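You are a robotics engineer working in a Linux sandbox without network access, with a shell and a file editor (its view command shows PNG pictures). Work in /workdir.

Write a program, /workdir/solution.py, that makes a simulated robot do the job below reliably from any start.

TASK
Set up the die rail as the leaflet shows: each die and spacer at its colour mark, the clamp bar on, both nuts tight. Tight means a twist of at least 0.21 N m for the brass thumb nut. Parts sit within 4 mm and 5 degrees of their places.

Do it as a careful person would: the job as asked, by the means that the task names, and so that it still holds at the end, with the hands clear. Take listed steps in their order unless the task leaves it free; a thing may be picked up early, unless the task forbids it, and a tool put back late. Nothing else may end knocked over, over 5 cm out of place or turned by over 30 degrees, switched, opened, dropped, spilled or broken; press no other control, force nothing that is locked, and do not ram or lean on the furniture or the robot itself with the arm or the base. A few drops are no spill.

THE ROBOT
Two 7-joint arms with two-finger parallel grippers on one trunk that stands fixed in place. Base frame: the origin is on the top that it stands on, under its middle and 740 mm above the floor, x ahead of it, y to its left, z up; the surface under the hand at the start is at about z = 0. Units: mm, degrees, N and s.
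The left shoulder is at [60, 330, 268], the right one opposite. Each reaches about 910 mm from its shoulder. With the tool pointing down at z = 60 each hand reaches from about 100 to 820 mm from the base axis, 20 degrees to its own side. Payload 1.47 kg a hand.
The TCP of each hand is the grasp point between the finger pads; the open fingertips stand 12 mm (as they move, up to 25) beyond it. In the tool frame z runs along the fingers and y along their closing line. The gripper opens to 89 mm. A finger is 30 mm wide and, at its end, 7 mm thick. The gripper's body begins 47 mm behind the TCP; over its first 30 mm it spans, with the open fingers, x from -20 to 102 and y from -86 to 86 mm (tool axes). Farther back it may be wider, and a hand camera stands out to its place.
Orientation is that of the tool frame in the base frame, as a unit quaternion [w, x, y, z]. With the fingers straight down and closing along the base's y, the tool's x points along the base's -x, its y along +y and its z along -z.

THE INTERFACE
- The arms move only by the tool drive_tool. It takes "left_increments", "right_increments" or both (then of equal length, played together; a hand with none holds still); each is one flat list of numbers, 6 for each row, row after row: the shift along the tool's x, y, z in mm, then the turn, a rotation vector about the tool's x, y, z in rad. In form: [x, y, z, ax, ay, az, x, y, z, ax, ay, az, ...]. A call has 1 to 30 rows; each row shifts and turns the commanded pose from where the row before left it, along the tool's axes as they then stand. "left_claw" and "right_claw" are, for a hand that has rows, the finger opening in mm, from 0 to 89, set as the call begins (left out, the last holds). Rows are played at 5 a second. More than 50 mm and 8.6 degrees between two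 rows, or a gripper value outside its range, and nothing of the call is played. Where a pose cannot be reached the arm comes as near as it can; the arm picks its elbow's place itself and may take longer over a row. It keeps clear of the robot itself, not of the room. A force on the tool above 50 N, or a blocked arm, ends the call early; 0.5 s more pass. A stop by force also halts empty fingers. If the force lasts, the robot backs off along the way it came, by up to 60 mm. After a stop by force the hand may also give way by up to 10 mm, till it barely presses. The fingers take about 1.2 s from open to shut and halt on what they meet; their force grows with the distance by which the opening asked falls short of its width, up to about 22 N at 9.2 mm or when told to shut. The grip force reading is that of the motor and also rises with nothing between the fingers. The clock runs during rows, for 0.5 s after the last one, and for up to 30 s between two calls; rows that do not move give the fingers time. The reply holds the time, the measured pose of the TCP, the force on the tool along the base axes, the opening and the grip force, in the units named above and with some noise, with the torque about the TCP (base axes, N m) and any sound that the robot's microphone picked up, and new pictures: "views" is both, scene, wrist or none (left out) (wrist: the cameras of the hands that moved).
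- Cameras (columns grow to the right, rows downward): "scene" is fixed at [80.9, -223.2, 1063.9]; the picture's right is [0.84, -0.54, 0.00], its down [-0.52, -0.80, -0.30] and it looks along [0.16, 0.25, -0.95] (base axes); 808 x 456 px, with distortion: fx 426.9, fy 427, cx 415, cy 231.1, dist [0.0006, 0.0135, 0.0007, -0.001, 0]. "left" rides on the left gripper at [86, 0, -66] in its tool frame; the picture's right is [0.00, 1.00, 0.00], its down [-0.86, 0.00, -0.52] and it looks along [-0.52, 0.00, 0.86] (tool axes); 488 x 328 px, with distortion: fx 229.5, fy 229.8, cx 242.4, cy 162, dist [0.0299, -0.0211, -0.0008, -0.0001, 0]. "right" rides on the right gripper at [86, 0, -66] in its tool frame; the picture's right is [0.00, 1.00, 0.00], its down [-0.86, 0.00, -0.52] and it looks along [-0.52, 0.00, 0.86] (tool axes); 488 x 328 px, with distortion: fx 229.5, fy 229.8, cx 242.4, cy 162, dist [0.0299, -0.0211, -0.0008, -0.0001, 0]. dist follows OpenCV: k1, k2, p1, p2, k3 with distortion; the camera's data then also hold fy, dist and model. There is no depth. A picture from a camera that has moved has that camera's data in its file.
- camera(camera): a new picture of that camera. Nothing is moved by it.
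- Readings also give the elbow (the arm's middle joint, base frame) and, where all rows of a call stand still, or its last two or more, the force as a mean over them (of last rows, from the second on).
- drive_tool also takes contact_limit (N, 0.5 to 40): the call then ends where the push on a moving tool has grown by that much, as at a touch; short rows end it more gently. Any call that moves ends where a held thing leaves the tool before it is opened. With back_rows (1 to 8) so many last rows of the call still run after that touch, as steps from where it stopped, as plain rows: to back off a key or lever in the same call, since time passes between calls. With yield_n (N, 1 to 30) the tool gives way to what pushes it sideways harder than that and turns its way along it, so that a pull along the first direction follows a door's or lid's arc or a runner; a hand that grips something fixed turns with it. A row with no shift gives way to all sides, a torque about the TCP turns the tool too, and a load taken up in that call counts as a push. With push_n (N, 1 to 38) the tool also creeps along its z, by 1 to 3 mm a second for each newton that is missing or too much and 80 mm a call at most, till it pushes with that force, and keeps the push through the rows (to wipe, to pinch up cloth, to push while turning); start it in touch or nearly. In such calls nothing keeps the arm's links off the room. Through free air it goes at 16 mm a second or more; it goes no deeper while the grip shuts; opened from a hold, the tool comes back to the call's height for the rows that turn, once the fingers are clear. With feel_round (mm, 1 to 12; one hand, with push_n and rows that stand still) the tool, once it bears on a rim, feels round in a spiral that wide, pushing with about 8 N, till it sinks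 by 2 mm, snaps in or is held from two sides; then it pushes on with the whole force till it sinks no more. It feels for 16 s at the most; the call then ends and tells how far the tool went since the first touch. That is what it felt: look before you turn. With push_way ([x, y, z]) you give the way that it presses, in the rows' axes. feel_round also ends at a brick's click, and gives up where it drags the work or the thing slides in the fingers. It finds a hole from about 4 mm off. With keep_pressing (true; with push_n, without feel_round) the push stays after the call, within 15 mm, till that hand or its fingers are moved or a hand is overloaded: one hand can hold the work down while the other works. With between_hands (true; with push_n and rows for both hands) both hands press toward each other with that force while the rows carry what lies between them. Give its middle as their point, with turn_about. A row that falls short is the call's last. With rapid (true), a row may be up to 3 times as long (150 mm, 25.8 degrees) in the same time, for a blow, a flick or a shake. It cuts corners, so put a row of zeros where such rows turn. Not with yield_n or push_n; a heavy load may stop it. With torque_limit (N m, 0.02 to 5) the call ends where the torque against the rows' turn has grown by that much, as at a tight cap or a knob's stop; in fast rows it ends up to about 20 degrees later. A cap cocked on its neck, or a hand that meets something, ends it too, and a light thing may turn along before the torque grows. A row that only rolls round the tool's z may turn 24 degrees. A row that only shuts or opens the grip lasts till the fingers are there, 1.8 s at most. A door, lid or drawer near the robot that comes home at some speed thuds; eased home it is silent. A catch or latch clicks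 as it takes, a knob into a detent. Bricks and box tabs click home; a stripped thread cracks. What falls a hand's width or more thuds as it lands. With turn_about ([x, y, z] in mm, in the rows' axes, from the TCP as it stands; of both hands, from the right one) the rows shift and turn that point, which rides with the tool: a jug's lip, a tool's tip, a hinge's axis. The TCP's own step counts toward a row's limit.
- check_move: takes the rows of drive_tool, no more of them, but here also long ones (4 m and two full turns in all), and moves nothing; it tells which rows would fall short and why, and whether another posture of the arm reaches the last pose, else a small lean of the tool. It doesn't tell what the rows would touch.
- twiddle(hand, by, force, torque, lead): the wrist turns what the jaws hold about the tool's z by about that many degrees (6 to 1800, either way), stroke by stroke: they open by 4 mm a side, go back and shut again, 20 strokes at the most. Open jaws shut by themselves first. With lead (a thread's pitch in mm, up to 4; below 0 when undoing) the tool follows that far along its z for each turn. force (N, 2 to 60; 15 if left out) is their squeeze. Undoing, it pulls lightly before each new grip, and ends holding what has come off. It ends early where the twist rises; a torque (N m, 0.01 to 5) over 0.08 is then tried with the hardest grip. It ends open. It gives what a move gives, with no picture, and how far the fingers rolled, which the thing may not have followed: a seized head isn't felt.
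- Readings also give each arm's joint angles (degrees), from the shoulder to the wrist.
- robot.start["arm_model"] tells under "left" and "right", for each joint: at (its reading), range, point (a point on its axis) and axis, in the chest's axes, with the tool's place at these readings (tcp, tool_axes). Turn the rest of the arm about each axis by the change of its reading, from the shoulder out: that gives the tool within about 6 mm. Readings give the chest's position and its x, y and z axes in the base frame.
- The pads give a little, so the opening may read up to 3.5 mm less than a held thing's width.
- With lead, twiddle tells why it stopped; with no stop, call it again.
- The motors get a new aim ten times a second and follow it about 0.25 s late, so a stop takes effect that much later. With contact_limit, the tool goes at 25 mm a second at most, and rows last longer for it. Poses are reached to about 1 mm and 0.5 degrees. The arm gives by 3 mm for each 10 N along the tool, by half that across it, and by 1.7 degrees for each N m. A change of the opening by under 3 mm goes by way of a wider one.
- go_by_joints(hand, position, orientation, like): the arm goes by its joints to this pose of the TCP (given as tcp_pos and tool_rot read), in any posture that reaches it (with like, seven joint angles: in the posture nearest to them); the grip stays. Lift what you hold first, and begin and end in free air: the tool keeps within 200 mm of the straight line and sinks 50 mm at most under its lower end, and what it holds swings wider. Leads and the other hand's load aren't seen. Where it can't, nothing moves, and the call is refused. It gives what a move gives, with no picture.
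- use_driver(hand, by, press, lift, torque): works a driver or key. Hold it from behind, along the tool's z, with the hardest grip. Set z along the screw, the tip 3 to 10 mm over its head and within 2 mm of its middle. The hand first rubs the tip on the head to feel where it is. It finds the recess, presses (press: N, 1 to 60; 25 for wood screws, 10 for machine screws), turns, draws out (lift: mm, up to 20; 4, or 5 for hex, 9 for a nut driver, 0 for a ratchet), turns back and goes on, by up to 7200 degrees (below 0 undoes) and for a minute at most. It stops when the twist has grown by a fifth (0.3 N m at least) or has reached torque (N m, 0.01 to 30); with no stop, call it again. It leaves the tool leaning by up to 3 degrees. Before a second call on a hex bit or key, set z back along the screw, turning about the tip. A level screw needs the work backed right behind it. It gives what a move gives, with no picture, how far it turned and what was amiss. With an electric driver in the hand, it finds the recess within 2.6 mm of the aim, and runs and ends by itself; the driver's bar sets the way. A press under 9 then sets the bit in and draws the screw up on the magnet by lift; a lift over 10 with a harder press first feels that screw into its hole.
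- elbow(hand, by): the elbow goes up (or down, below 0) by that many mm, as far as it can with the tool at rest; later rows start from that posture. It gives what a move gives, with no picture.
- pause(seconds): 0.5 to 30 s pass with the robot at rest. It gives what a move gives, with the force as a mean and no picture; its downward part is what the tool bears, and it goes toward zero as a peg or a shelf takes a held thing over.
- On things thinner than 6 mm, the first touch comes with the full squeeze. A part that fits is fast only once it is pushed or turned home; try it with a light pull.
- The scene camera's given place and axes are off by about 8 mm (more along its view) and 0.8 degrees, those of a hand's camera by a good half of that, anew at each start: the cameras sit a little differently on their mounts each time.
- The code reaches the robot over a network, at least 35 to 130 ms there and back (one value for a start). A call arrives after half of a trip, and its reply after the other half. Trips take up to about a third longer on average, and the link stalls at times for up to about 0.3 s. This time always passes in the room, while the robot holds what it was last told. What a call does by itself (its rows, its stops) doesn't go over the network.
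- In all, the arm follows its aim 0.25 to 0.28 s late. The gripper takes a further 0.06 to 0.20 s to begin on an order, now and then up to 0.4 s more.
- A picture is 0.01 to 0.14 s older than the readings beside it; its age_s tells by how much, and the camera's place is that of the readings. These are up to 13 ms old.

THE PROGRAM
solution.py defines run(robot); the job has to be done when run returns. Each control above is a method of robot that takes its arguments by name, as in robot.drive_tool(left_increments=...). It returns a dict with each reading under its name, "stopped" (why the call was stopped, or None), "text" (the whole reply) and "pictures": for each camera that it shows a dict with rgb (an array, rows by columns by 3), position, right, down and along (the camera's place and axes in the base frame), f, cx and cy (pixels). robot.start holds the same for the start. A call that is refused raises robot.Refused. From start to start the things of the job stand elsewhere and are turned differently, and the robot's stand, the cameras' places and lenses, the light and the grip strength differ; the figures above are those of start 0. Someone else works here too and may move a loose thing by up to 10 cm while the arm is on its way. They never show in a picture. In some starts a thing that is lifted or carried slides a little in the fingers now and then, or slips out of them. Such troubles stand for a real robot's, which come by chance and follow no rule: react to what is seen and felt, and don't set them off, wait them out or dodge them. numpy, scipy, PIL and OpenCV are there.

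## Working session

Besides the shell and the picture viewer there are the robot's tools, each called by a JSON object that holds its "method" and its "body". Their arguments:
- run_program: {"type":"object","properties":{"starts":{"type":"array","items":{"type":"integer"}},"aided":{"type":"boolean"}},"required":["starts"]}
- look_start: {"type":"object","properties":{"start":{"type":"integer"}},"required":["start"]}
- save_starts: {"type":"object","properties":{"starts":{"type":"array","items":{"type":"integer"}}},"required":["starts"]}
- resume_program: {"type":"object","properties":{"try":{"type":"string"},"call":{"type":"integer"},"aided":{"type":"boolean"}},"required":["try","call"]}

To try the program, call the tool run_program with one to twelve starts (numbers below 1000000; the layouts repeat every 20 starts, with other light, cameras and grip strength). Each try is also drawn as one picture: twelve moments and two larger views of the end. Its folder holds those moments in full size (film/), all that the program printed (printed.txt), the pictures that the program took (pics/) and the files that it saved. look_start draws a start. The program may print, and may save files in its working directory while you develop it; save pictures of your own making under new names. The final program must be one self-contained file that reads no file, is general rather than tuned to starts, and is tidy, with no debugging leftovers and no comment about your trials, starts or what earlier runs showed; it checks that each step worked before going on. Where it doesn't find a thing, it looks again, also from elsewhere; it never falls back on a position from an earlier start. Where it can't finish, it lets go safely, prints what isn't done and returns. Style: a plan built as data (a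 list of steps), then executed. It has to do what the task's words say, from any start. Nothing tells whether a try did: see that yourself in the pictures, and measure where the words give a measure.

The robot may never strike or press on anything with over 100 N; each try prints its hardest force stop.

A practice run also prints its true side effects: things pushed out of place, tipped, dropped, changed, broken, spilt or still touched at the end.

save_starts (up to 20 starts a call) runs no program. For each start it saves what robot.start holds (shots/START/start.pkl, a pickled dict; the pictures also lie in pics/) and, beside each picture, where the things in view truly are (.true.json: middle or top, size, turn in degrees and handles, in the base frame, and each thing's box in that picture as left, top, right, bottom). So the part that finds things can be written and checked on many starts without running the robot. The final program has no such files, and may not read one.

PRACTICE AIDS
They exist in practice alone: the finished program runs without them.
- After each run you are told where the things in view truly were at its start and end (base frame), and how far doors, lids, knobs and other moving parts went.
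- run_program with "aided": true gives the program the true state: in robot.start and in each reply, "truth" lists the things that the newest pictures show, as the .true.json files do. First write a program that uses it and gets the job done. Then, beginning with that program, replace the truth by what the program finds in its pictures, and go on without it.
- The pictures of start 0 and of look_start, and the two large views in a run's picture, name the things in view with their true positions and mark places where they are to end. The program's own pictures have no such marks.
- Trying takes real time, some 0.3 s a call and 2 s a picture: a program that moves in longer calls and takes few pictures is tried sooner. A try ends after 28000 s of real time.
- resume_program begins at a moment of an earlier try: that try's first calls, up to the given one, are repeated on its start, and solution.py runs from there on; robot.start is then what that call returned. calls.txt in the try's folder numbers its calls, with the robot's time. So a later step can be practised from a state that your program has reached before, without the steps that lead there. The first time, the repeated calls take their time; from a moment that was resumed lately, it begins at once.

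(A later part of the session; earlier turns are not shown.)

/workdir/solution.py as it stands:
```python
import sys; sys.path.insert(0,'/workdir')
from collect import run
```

```bash
cd /workdir && ls && cat build.py && cat src/a_shapes.py
```

```text
__pycache__
build.py
cal0.pkl
cal1.pkl
cal17.pkl
collect.py
core.py
dev.py
ds.py
fake.py
geo.py
kin.py
lay.py
mont.py
pics
rec.py
runs
shots
solution.py
src
start0
t1.py
t2.py
t3.py
t4.py
t5.py
t6.py
tmp
view
import glob,sys
def source():
    return "\n\n".join(open(f).read() for f in sorted(glob.glob('/workdir/src/[a-z]_*.py')))
if __name__=='__main__':
    s=source(); open('/workdir/core.py','w').write(s)
    if 'final' in sys.argv: open('/workdir/solution.py','w').write(s)
    print(len(s.splitlines()),'lines; longest',max(map(len,s.splitlines())))
"""Set up the die rail: seat six dies and two spacers, lay the clamp bar on, tighten both nuts.

The hand cameras are calibrated on the rail's colour marks. Every thing is then found by matching
its known shape in several pictures, and grips and paths are checked against those shapes.
Units are mm, degrees and N; a pose is a 4 x 4 matrix in the base frame.
"""
import itertools
from dataclasses import dataclass, field, replace
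from functools import cached_property, lru_cache

import cv2
import numpy as np
from numpy.linalg import inv, norm
from scipy.optimize import least_squares
from scipy.spatial.transform import Rotation


class Trouble(Exception):
    """A step did not work as planned; it may be tried again."""


# ---------------------------------------------------------------- poses

X, Y, Z = np.eye(3)


def unit(vectors):
    return vectors / (norm(vectors, axis=-1, keepdims=True) + 1e-12)


def grid(*axes):
    return np.stack(np.meshgrid(*axes, indexing="ij"), -1).reshape(-1, len(axes)).astype(float)


def frame(axes=np.eye(3), origin=(0, 0, 0)):
    axes, origin = np.asarray(axes, float), np.asarray(origin, float)
    pose = np.zeros(np.broadcast_shapes(axes.shape[:-2], origin.shape[:-1]) + (4, 4))
    pose[..., :3, :3], pose[..., :3, 3], pose[..., 3, 3] = axes, origin, 1
    return pose


def shift(*origin):
    return frame(origin=origin if len(origin) == 3 else origin[0])


def spin(vectors):
    """The rotation matrices of rotation vectors in degrees."""
    angle = np.radians(norm(vectors, axis=-1))[..., None, None]
    cross = np.cross(np.eye(3), unit(vectors)[..., None, :])
    return np.eye(3) + np.sin(angle) * cross + (1 - np.cos(angle)) * cross @ cross


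def turn(axis, degrees):
    return frame(spin(np.asarray(degrees, float)[..., None] * axis))


def twist(pose):
    """The rotation vector of a pose, in degrees."""
    return np.degrees(Rotation.from_matrix(pose[..., :3, :3]).as_rotvec())


def apply(pose, points):
    return points @ np.swapaxes(pose[..., :3, :3], -1, -2) + (
        pose[..., None, :3, 3] if np.ndim(points) > 1 else pose[..., :3, 3])


def nudge(pose, steps, pivot):
    """The pose turned about a point by steps[:3] (degrees) and shifted by steps[3:]."""
    axes = spin(steps[..., :3])
    return frame(axes, pivot + steps[..., 3:] - (axes @ pivot[..., None])[..., 0]) @ pose


def difference(start, end):
    """The steps that nudge one pose onto another, about its origin."""
    return np.r_[twist(end @ inv(start)), end[:3, 3] - start[:3, 3]]


def lean(pose):
    """The angle between a pose's z axis and the vertical, in degrees."""
    return np.degrees(np.arccos(np.clip(pose[..., 2, 2], -1, 1)))


# ---------------------------------------------------------------- shapes

DIRECTIONS = (turn(Z, 137.508 * np.arange(200)) @ turn(Y, np.degrees(np.arccos(np.linspace(-1, 1, 200)))))[:, :3, 2]


class Solid:
    """A convex outline drawn out along an axis. A thin one is a label on another solid."""

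    def __init__(self, outline, low, high, material, axis=2):
        outline = np.array(outline, float)
        order = np.argsort([a for a in range(3) if a != axis] + [axis])
        self.rims = [np.c_[outline, np.full(len(outline), h)][:, order] for h in sorted((low, high))]
        self.corners = np.vstack(self.rims)
        self.low, self.high = self.corners.min(0), self.corners.max(0)
        way = np.eye(3)[axis]
        walls = unit(np.cross(np.roll(self.rims[0], -1, 0) - self.rims[0], way))
        walls *= np.sign(walls[0] @ (self.rims[0][0] - self.corners.mean(0)))
        self.normals = np.vstack([walls, -way, way])
        self.offsets = (self.normals @ self.corners.T).max(1)
        self.material = material
        self.thin = (self.high - self.low).min() < 0.5

    def distance(self, points):
        """Below zero inside; outside, never more than the true distance."""
        gap = (self.normals @ points.T - self.offsets[:, None]).max(0)
        return np.where(gap > 0, np.maximum(gap, norm(points - points.clip(self.low, self.high), axis=1)), gap)

    def cast(self, eye, rays):
        """After how many of their lengths the rays meet the solid."""
        slope = (self.normals @ rays.T).astype(np.float32) + 1e-9
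        crossing = (self.offsets - self.normals @ eye).astype(np.float32)[:, None] / slope
        enter, leave = np.where(slope < 0, crossing, 0).max(0), np.where(slope > 0, crossing, np.inf).min(0)
        return np.where((enter > 0) & (enter < leave), enter, np.inf)

    def edges(self):
        """Each edge's two ends and the normals of the faces that meet there."""
        count = len(self.rims[0])
        for i in range(count):
            yield self.rims[0][i], self.rims[1][i], self.normals[(i - 1) % count], self.normals[i]
            for side, rim in enumerate(self.rims):
                yield rim[i], rim[(i + 1) % count], self.normals[i], self.normals[count + side]

    def patches(self, spacing):
        """Points spread over the faces, with their normals and areas."""
        for normal, offset in zip(self.normals, self.offsets):
            corners = self.corners[abs(self.corners @ normal - offset) < 1e-6]
            first = unit(corners[1] - corners[0])
            axes = np.array([first, np.cross(normal, first)])
            low, size = (corners @ axes.T).min(0), np.ptp(corners @ axes.T, axis=0)
            if size.min() > 0.5:
                counts = np.maximum(1, np.round(size / spacing)).astype(int)
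                cells = low + grid(*[(np.arange(n) + 0.5) / n for n in counts]) * size
                points = cells @ axes + normal * offset
                yield points[self.distance(points) < 1e-6], normal, np.prod(size / counts)

    def cloud(self, spacing):
        """Points on the edges and faces, for collision tests."""
        edges = [np.linspace(start, end, 2 + int(norm(end - start) / spacing))[1:-1] for start, end, *_ in self.edges()]
        return np.vstack([self.corners] + edges + [points for points, *_ in self.patches(1.6 * spacing)])


def box(x0, x1, y0, y1, z0, z1, material):
    return Solid([(x0, y0), (x1, y0), (x1, y1), (x0, y1)], z0, z1, material)


def peg(x, y, radius, z0, z1, material, sides=12):
    angles = (np.arange(sides) + 0.5) * 2 * np.pi / sides
    return Solid(np.c_[x + radius * np.cos(angles), y + radius * np.sin(angles)], z0, z1, material)


class Shape:
    """A rigid shape, the attitudes in which it rests, and the turns that leave it looking the same."""

    def __init__(self, solids, spacing, rests=(np.eye(4),), twins=1):
        self.solids, self.spacing = solids, spacing
        self.thick = [solid for solid in solids if not solid.thin]
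        self.corners = np.vstack([solid.corners for solid in solids])
        self.hull = box(*np.c_[self.corners.min(0), self.corners.max(0)].ravel(), "any")
        self.middle = self.hull.corners.mean(0)
        self.radius = norm(self.corners - self.middle, axis=1).max()
        self.rests = np.array([self.grounded(rest) for rest in rests])
        self.twins = turn(Z, np.arange(twins) * 360 / twins)

    def grounded(self, attitude):
        """The pose with this attitude that stands on the table, its middle over the origin."""
        return shift(*-apply(attitude, self.middle)[:2], -apply(attitude, self.corners)[:, 2].min()) @ attitude

    def distance(self, points):
        return np.min([solid.distance(points) for solid in self.thick], axis=0)

    def hides(self, points, eye):
        rays = points + 0.5 * unit(eye - points) - eye
        return np.min([solid.cast(eye, rays) for solid in self.thick], axis=0) < 1

    @cached_property
    def cloud(self):
        return np.vstack([solid.cloud(self.spacing) for solid in self.thick])

    @cached_property
    def skin(self):
        """Points, normals, areas and materials of the outer faces."""
        rows, materials = [], []
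        for solid in self.solids:
            for points, normal, area in solid.patches(self.spacing):
                bare = np.all([other.distance(points + 0.05 * normal) > 0 for other in self.solids], axis=0)
                rows += [np.r_[point, normal, area] for point in points[bare]]
                materials += [solid.material] * int(bare.sum())
        rows = np.array(rows)
        return rows[:, :3], rows[:, 3:6], rows[:, 6], np.array(materials)

    @cached_property
    def outline(self):
        """Points, directions, the two face normals and lengths of the pieces of real edges."""
        rows = []
        for solid in self.solids:
            for start, end, one, two in solid.edges():
                length = norm(end - start)
                if length < 0.5:
                    continue
                count = max(1, round(length / (0.7 * self.spacing)))
                points = start + np.outer((np.arange(count) + 0.5) / count, end - start)
                filled = sum(self.distance(points + 0.1 * unit(a * one + b * two)) < 0
                             for a in (-1, 1) for b in (-1, 1))
                keep = filled == 0 if solid.thin else filled % 2 == 1
                rows += [np.r_[point, (end - start) / length, one, two, length / count] for point in points[keep]]
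        rows = np.array(rows)
        return rows[:, :3], rows[:, 3:6], rows[:, 6:9], rows[:, 9:12], rows[:, 12]

    def seen_edges(self, eye):
        """Which edge pieces show from an eye in the shape's frame; blunt ones only at the outline."""
        points, _, one, two, _ = self.outline
        sharp = (one * two).sum(1) < 0.75
        rim = ((eye - points) * one).sum(1) * ((eye - points) * two).sum(1) < 0
        return (sharp | rim) & ~self.hides(points, eye)

    @cached_property
    def sights(self):
        """Which skin points and edge pieces show from each of the DIRECTIONS."""
        eyes = self.middle + DIRECTIONS * (170 + self.radius)
        return (np.array([~self.hides(self.skin[0], eye) for eye in eyes]),
                np.array([self.seen_edges(eye) for eye in eyes]))


BODY, FLANGE, TANG, SHOULDER = 12.0, 20.0, 10.0, 18.0   # a die's half widths; its flange's foot and top
DIE_TOP, SPACER_TOP = 52.0, 40.0
NUT_HEAD, NUT_TOP = 10.0, 22.0
BAR_TOP, KNOB_TOP, KNOB = 7.0, 43.0, 8.8
SEAT, WALL, STUD_TOP = 24.0, 32.0, 50.0                 # heights on the rail
STOP, STUD_X, STUD_Y, MARK_Y = 153.4, 187.0, -25.1, -52.7

ROW = [("blue", 60), ("white", 25), ("black", 30), ("red", 50),
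       ("green", 35), ("black", 30), ("yellow", 30), ("purple", 40)]
MARKS = [sum(length + 0.25 for _, length in ROW[:i]) + ROW[i][1] / 2 - 150.875 for i in range(len(ROW))]


@lru_cache(None)
def die_shape(colour, length):
    """A die or, if black, a spacer: x along the rail, z up from the foot of its tang."""
    half = length / 2
    metal = "black" if colour == "black" else "steel"
    solids = [Solid([(-5, 0), (5, 0), (6.7, 2.5), (6.7, TANG), (-6.7, TANG), (-6.7, 2.5)], -half, half, metal, 0),
              box(-half, half, -FLANGE, FLANGE, TANG, SHOULDER, metal)]
    if colour == "black":
        solids.append(box(-half, half, -BODY, BODY, SHOULDER, SPACER_TOP, metal))
    else:
        solids.append(box(-half, half, -BODY, BODY, SHOULDER, 44, metal))
        for s in (-1, 1):
            solids += [Solid([(0, 44), (s * BODY, 44), (s * BODY, DIE_TOP), (s * 8, DIE_TOP)], -half, half, metal, 0),
                       box(2 - half, half - 2, s * BODY, s * (BODY + 0.2), 26, 48, colour),
                       box(1.5 - half, half - 1.5, s * 13, s * 19.2, SHOULDER, SHOULDER + 0.2, colour)]
    side = 110.0 if colour == "black" else 103.2
    return Shape(solids, 5.0, [np.eye(4), turn(X, 33.7), turn(X, side), turn(Y, 90), turn(X, 180)], twins=2)


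NUT = Shape([peg(0, 0, 7.2, 0, NUT_HEAD, "brass"), peg(0, 0, 15, NUT_HEAD, NUT_TOP, "brass"),
             peg(0, 0, 4.2, NUT_TOP, NUT_TOP + 0.1, "brass")], 3.5, turn(X, [0, 55, 90, 180]), twins=12)
BAR = Shape([box(-203, 203, -12, 12, 0, BAR_TOP, "steel"), peg(0, 0, KNOB, BAR_TOP, KNOB_TOP, "red", 16)]
            + [peg(s * STUD_X, 0, 4.8, BAR_TOP, BAR_TOP + 0.1, "any") for s in (-1, 1)], 7.0, twins=2)
RAIL = Shape([box(-210, 210, -65.3, 30, 0, 12, "rail"), box(-210, 210, -65.3, -7.8, 12, SEAT, "rail"),
              box(-210, 210, 7.8, 30, 12, SEAT, "rail"), box(-210, 210, -40, -21.5, SEAT, WALL, "rail")]
             + [solid for s in (-1, 1) for solid in (
                 box(s * STOP, s * 210, -7.8, 7.8, 12, SEAT, "rail"),
                 box(s * STOP, s * 210, -21.5, 30, SEAT, 31, "rail"),
                 box(s * 210, s * 232, -29, -6, 0, 4, "rail"), peg(s * 221, -17.6, 5, 4, 7, "steel"),
                 peg(s * STUD_X, STUD_Y, 4, WALL, STUD_TOP, "steel"))]
             + [box(x - length / 2 + 0.8, x + length / 2 - 0.8, MARK_Y - 10.1, MARK_Y + 10.1, SEAT, SEAT + 0.2,
                    "any" if colour == "black" else colour) for (colour, length), x in zip(ROW, MARKS)], 6.0)
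BLOCK = Shape([box(-36, 36, -140, 140, 0, 9, "wood")] + [box(-36, 36, low, high, 9, 20, "wood") for low, high in (
    (-140, -120), (-105, -45), (-30, 30), (45, 105), (120, 140))], 12.0, twins=2)
REST = Shape([box(-130, 130, -51, -7, 0, 6, "wood"), box(-60, 60, -7, 51, 0, 6, "wood")]
             + [solid for s in (-1, 1) for solid in (
                 box(s * 102, s * 118, -51, -7, 6, 14, "wood"), peg(s * 35, 29, 3, 6, 15, "wood"))], 10.0)
LEAFLET = Shape([Solid([(3, 0), (0, 2), (184, 264), (187, 262)], -210, 210, "paper", 0),
                 Solid([(3, 0), (187, 262), (187, 0)], -165, 165, "any", 0)], 20.0)
TRUNK = Shape([peg(0, 0, 52, 0, 60, "any"), box(-125, 55, -35, 35, 60, 105, "any"),
               Solid([(40, 105), (-25, 105), (-275, 900), (-215, 900)], -28, 28, "any", 1)]
              + [peg(60, y, radius, 0, top, "any") for y in (-330, 330) for radius, top in ((67, 15), (56, 230))]
              + [box(-60, 10, y - 25, y + 25, 0, 80, "any") for y in (-330, 330)], 20.0)
UNSEEN = Shape([box(-100, 900, -900, 900, 0, 90, "any"),
                Solid([(460, 0), (650, 275), (900, 275), (900, 0)], -900, 900, "any", 1)], 50.0)


@dataclass(eq=False)
class Thing:
    name: str
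    shape: Shape
    pose: np.ndarray = None     # None while its place is not known
    since: int = 0              # the first picture that shows it at this place
    fitted: bool = False        # it has been put on the rail

    @property
    def middle(self):
        return apply(self.pose, self.shape.middle)


def clearance(things, points, radii=0.0, cap=25.0):
    """For each set of balls (the last axis but one), its distance from the things, up to the cap."""
    flat = points.reshape(-1, 3)
    radii = np.broadcast_to(radii, points.shape[:-1]).ravel()
    result = np.full(len(flat), cap)
    reach = cap + radii.max()
    x, y, z = np.ascontiguousarray(flat.T)
    for thing in things:
        corners = apply(thing.pose, thing.shape.hull.corners)
        (x0, y0, _), (x1, y1, z1) = corners.min(0) - reach, corners.max(0) + reach
        near = np.flatnonzero((z < z1) & (x > x0) & (x < x1) & (y > y0) & (y < y1))
        if len(near):
            gap = thing.shape.distance(apply(inv(thing.pose), flat[near])) - radii[near]
            result[near] = np.minimum(result[near], gap)
    return result.reshape(points.shape[:-1]).min(-1)
```

```bash
cd /workdir && cat src/b_arms.py src/c_motion.py
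```

```text
# ---------------------------------------------------------------- arms

MOUNT = frame(np.transpose([(0, 1, 0), (-0.8559, 0, -0.5172), (-0.5172, 0, 0.8559)]), (86.4, 0, -66.1))
DOWN = turn(Y, 180)
WIDE, PAD, PAD_LENGTH = 89, 15.5, 41.0
FOLDED = 169                    # beyond this elbow angle the forearm meets the arm's own foot
POSTURES = np.array([(0, 0, 0, 110, 0, 70, 0), (-25, 0, 35, 110, 0, 70, 0), (25, 0, -35, 110, 0, 70, 0),
                     (-45, 10, 70, 110, 0, 70, 0), (45, 10, -70, 110, 0, 70, 0)], float)


def fingertip(opening):
    """How far the fingertips stand beyond the TCP; the fingers swing on links 55 mm long."""
    return np.sqrt(55 ** 2 - (opening / 2 - 9) ** 2) - 30


@lru_cache(None)
def gripper(opening):
    """The hand in the tool frame, at a whole number of mm of opening."""
    y, z = opening / 2, fingertip(opening)
    knee_y, knee_z = np.interp(opening, (24, WIDE), (64, 86)), np.interp(opening, (24, WIDE), (-42, -64))
    fingers, links = [], []
    for s in (-1, 1):
        fingers += [box(-PAD, PAD, s * y, s * (y + 7), z - PAD_LENGTH, z, "any"),
                    box(-9, 9, s * (y + 7), s * (y + 12.5), z - PAD_LENGTH, z - 8, "any")]
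        links.append(Solid([(s * (y + 2), z - 40), (s * (y + 19), z - 40), (s * knee_y, knee_z + 5),
                            (s * knee_y, knee_z - 10), (s * 40, -100), (s * 10, -60)], -13, 13, "any", 0))
    body = [Solid([(-22, -47), (22, -47), (38, -85), (38, -150), (-38, -150), (-38, -85)], -52, 52, "any", 1),
            box(-56, -38, -16, 16, -122, -84, "any"), peg(0, 0, 52, -185, -150, "any", 8),
            Solid([(38, -100), (84, -60), (104, -66), (112, -90), (92, -112), (38, -135)], -22, 22, "any", 1)]
    shape = Shape(fingers + links + body, 16.0)
    shape.cloud = np.vstack([solid.cloud(6.0 if solid in fingers else 16.0) for solid in shape.solids])
    return shape


def aiming(target, yaw, pitch, distance):
    """Tool poses from which the hand's camera has the target in the middle of its picture."""
    camera = turn(Z, yaw) @ turn(Y, -np.asarray(pitch)) @ DOWN @ frame(MOUNT[:3, :3])
    return shift(target) @ camera @ shift(-np.asarray(distance, float)[..., None] * Z) @ inv(MOUNT)


class Chain:
    """The joints of one arm, described at their zero readings, with balls that enclose its links."""

    def __init__(self, model, chest):
        self.limits = np.transpose(model["range"])
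        self.axes, self.points = unit(np.array(model["axis"]) @ chest[:3, :3].T), apply(chest, np.array(model["point"]))
        back = self.links(-np.array(model["at"]))
        self.axes = np.einsum("jab,jb->ja", back[:, :3, :3], self.axes)
        self.points = apply(back, self.points[:, None])[:, 0]
        axes = Rotation.from_matrix(np.transpose(model["tool_axes"])).as_matrix()
        self.tip = back[-1] @ chest @ frame(axes, model["tcp"])
        shoulder, elbow, wrist, flange = self.points[[1, 3, 5, 6]]
        balls = ([(1, centre, 75) for centre in np.linspace(shoulder, self.points[2], 5)]
                 + [(3, centre, 70) for centre in np.linspace(elbow, wrist, 6)]
                 + [(5, flange - drop * self.tip[:3, 2], 50) for drop in (50, 90, 120)])
        self.ball_links, self.ball_centres, self.radii = map(np.array, zip(*balls))

    def links(self, joints):
        axes = spin(joints[..., None] * self.axes)
        poses = frame(axes, self.points - (axes @ self.points[..., None])[..., 0])
        for i in range(1, 7):
            poses[..., i, :, :] = poses[..., i - 1, :, :] @ poses[..., i, :, :]
        return poses

    def tool(self, joints):
        return self.links(joints)[..., -1, :, :] @ self.tip

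    def balls(self, joints):
        return apply(self.links(joints)[..., self.ball_links, :, :], self.ball_centres[:, None])[..., 0, :]

    def solve(self, goals, seeds, rounds=25):
        """Joint angles for each goal near its seed, and whether they reach it well inside the limits."""
        joints = np.array(np.broadcast_to(seeds, (len(goals), 7)))
        stiffness = np.array([1, 1, 0.1, 1, 1, 1, 1])
        for _ in range(rounds):
            links = self.links(joints)
            tool = links[:, -1] @ self.tip
            error = np.c_[goals[:, :3, 3] - tool[:, :3, 3], 3.5 * twist(goals @ inv(tool))]
            axes = (links[..., :3, :3] @ self.axes[..., None])[..., 0]
            levers = tool[:, None, :3, 3] - apply(links, self.points[:, None])[:, :, 0]
            rates = np.concatenate([np.radians(np.cross(axes, levers)), 3.5 * axes], -1) * stiffness[:, None]
            step = stiffness * (rates @ np.linalg.solve(rates.mT @ rates + 0.1 * np.eye(6), error[..., None]))[..., 0]
            joints += step * np.minimum(1, 25 / (abs(step).max(1, keepdims=True) + 1e-9))
        inside = ((joints > self.limits[0] + 8) & (joints < self.limits[1] - 8)).all(1)
        return joints, inside & (joints[:, 3] < FOLDED) & (norm(error, axis=1) < 1)

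    def postures(self, goals):
        """Joint angles in several postures for each goal, plainest first, and which of them are valid."""
        seeds = np.tile(POSTURES, (len(goals), 1))
        goals = np.repeat(goals, len(POSTURES), 0)
        away = goals[:, :3, 3] - 200 * goals[:, :3, 2] - self.points[0]
        seeds[:, 0] += self.axes[0, 2] * np.degrees(np.arctan2(away[:, 1], away[:, 0]))
        seeds[:, 6] = twist(inv(self.tool(seeds)) @ goals)[:, 2] * np.sign(self.axes[6] @ self.tip[:3, 2])
        joints, valid = self.solve(goals, (self.solve(goals, seeds)[0] + 180) % 360 - 180, rounds=2)
        return joints.reshape(-1, len(POSTURES), 7), valid.reshape(-1, len(POSTURES))


class Arm:
    """One arm's controls and readings."""

    def __init__(self, robot, side):
        self.robot, self.side = robot, side
        start = robot.start
        self.chain = Chain(start["arm_model"][side], frame(np.transpose(start["chest axes"]), start["chest position"]))
        self.reading = start
        self.aim = self.pose
        self.claw = WIDE
        outward = np.sign(self.chain.points[0, 1])
        self.rest_pose = shift(230, 600 * outward, 320) @ turn(Z, -130 * outward) @ DOWN
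        self.rest_joints = self.chain.postures(self.rest_pose[None])[0][0, 0]
        self.mount = MOUNT
        self.load, self.hold = None, None       # the held thing, and its pose in the tool frame

    def read(self, name):
        return np.array(self.reading[f"{self.side}_{name}"], float)

    @property
    def pose(self):
        return frame(Rotation.from_quat(self.read("tool_rot"), scalar_first=True).as_matrix(), self.read("tcp_pos"))

    @property
    def joints(self):
        return self.read("joint angles")

    @property
    def opening(self):
        return float(self.read("grip_width"))

    def call(self, control, **arguments):
        """Run a control that may move the arm, and tell why it was stopped, if it was."""
        try:
            self.reading = getattr(self.robot, control)(**arguments)
        except self.robot.Refused as refusal:
            raise Trouble(f"{control} was refused: {refusal}") from None
        return self.reading["stopped"]

    def drive(self, rows, claw=None, **options):
        if claw is not None:
            self.claw = options[f"{self.side}_claw"] = float(np.clip(claw, 0, WIDE))
        stopped = self.call("drive_tool", **{f"{self.side}_increments": np.ravel(rows).tolist()}, **options)
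        if stopped or "push_n" in options:
            self.aim = self.pose
        return stopped

    def rows(self, start, goal, step):
        """Equal rows along the straight line between two poses."""
        move = inv(start) @ goal
        angles = twist(move)
        count = int(np.clip(np.ceil(max(norm(move[:3, 3]) / step, norm(angles) / 7)), 1, 28))
        return [np.r_[move[:3, 3] @ spin(angles * i / count), np.radians(angles)] / count for i in range(count)]

    def glide(self, goal, step=25.0, **options):
        rows = self.rows(self.aim, goal, step) + [np.zeros(6)] * 2
        self.aim = goal
        return self.drive(rows, **options)

    def align(self, goal, within=0.4):
        """Go to a pose close by, correcting by the readings."""
        for _ in range(4):
            error = difference(self.pose, goal)
            if norm(error[3:]) < within and norm(error[:3]) < 0.6 * within:
                break
            self.aim = self.pose
            if self.glide(goal):
                raise Trouble("the hand met something")
        self.aim = goal

    def swing(self, joints, goal):
        stopped = self.call("go_by_joints", hand=self.side, position=goal[:3, 3].tolist(), like=joints.tolist(),
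                            orientation=Rotation.from_matrix(goal[:3, :3]).as_quat(scalar_first=True).tolist())
        self.aim = self.pose if stopped else goal
        if stopped:
            raise Trouble(f"the arm was stopped on its way: {stopped}")

    def set_claw(self, opening):
        self.drive(np.zeros((4, 6)), claw=opening)
        for _ in range(4):
            before = self.opening
            self.drive(np.zeros((2, 6)))
            if abs(self.opening - before) < 0.4:
                break

    def picture(self):
        self.drive(np.zeros((1, 6)), views="wrist")
        return self.reading["pictures"][self.side]

    def cloud(self, opening=None, hold=None, load=None):
        """Points on the hand and on what it holds, in the tool frame."""
        hand = gripper(round(max(self.opening, 12) if opening is None else opening)).cloud
        load, hold = (self.load, self.hold) if load is None else (load, hold)
        return hand if load is None else np.vstack([hand, apply(hold, load.shape.cloud)])
# ---------------------------------------------------------------- motion

class Mover:
    """Moves the arms clear of the things, the table, the robot and each other."""

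    def __init__(self, robot):
        self.arms = [Arm(robot, "left"), Arm(robot, "right")]
        self.unseen = Thing("what has not been seen yet", UNSEEN, np.eye(4))
        self.things = [Thing("trunk", TRUNK, np.eye(4)), self.unseen]

    def other(self, arm):
        return self.arms[arm is self.arms[0]]

    def known(self, *without):
        held = [arm.load for arm in self.arms]
        return [thing for thing in self.things if thing.pose is not None and thing not in held + list(without)]

    def hand_room(self, poses, cloud, *without):
        """The clearance of points that ride with the tool, at each of its poses."""
        points = apply(poses, cloud)
        return np.minimum(clearance(self.known(*without), points), points[..., 2].min(-1))

    def arm_room(self, arm, joints, cloud, as_is=False):
        """The clearance of the links, and of the hand from the robot. An idle arm counts as parked."""
        other, radii = self.other(arm), arm.chain.radii
        beside = other.joints if as_is or other.load else other.rest_joints
        hand = other.chain.tool(beside)
        things = [Thing("hand", gripper(round(max(other.opening, 12))), hand)]
        things += [replace(other.load, pose=hand @ other.hold)] if other.load else []
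        balls, points = arm.chain.balls(joints), apply(arm.chain.tool(joints), cloud[::5])
        theirs = other.chain.balls(beside)

        def apart(one, one_radii, two, two_radii):
            gaps = norm(one[..., None, :] - two[..., None, :, :], axis=-1)
            return (gaps - np.reshape(one_radii, (-1, 1)) - two_radii).min((-1, -2))

        return np.min([clearance(self.known() + things, balls[..., 2:, :], radii[2:]), clearance(things, points),
                       (balls[..., 2] - radii).min(-1), apart(balls, radii, theirs, radii),
                       apart(points, 0, theirs, radii), apart(points, 0, balls[..., :9, :], radii[:9] - 10),
                       apart(balls[..., 10:, :], radii[10:], balls[..., :3, :], radii[:3] - 10)], axis=0)

    def reach(self, arm, goals, cloud):
        """The best joint angles for each goal, and their cost, which is infinite where there are none."""
        joints, valid = arm.chain.postures(goals)
        if valid.any():
            valid[valid] = self.arm_room(arm, joints[valid], cloud) > 8
        strain = (abs(joints[..., 2]) / 40 + np.maximum(0, abs(joints[..., 6]) - 140) / 20
                  + np.maximum(0, joints[..., 3] - 160) / 8 + np.maximum(0, 40 - joints[..., 3]) / 10)
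        cost = np.where(valid, strain + abs(joints - arm.joints).max(-1) / 300, np.inf)
        best = np.arange(len(goals)), cost.argmin(1)
        return joints[best], cost[best]

    def sweep_is_clear(self, arm, start, end, cloud, tight):
        """Whether the straight way in the joints is free; it may be narrower near an end that is marked tight."""
        path = np.linspace(start, end, 3 + int(abs(end - start).max() / 3))
        tools = arm.chain.tool(path)
        places = tools[:, :3, 3]
        if (norm(np.cross(places - places[0], unit(places[-1] - places[0])), axis=1).max() > 150
                or places[:, 2].min() < places[[0, -1], 2].min() - 35):
            return False
        for room, wanted in (self.hand_room(tools, cloud), 20), (self.arm_room(arm, path, cloud, as_is=True), 8):
            for i in np.array([0, -1])[list(tight)]:
                wanted = np.minimum(wanted, room[i] - 1.5 + 0.08 * norm(places - places[i], axis=1))
            if (room < wanted).any():
                return False
        return True

    def travel(self, arm, goal, joints):
        """Go to a pose in free air, straight in the joints or by way of higher poses."""
        if not self.other(arm).load and joints is not arm.rest_joints:
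            self.park(self.other(arm))
        cloud = arm.cloud()
        stops = [arm.joints, joints]
        seeds = np.array([arm.joints, joints, (arm.joints + joints) / 2, arm.rest_joints])
        for offset in ((0, 0, 70), (-40, 0, 160), (90, 0, 60)):
            vias, valid = arm.chain.solve(shift(offset) @ arm.chain.tool(seeds), seeds)
            stops += list(vias[valid])
        is_clear = lru_cache(None)(lambda a, b: self.sweep_is_clear(arm, stops[a], stops[b], cloud, (a == 0, b == 1)))
        routes = [list(itertools.pairwise((0, *vias, 1)))
                  for count in range(4) for vias in itertools.permutations(range(2, len(stops)), count)]
        routes.sort(key=lambda route: sum(40 + norm(stops[a] - stops[b]) for a, b in route))
        for route in routes:
            if all(is_clear(a, b) for a, b in route):
                for _, stop in route:
                    arm.swing(stops[stop], goal if stop == 1 else arm.chain.tool(stops[stop]))
                return
        raise Trouble(f"no clear way for the {arm.side} arm")

    def go_to_one(self, arm, goals, costs):
        """Go to the cheapest of these poses that is free and in reach."""
        cloud = arm.cloud()
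        order = [i for i in np.argsort(costs) if np.isfinite(costs[i])]
        for first in range(0, len(order), 16):
            batch = np.array(order[first:first + 16])
            batch = batch[self.hand_room(goals[batch], cloud) > 14]
            if not len(batch):
                continue
            joints, strain = self.reach(arm, goals[batch], cloud)
            for i in np.argsort(costs[batch] + strain)[:min(3, np.isfinite(strain).sum())]:
                try:
                    return self.travel(arm, goals[batch[i]], joints[i])
                except Trouble:
                    continue
        raise Trouble(f"the {arm.side} arm cannot get there")

    def park(self, arm):
        if abs(arm.joints - arm.rest_joints).max() > 10:
            self.travel(arm, arm.rest_pose, arm.rest_joints)
```

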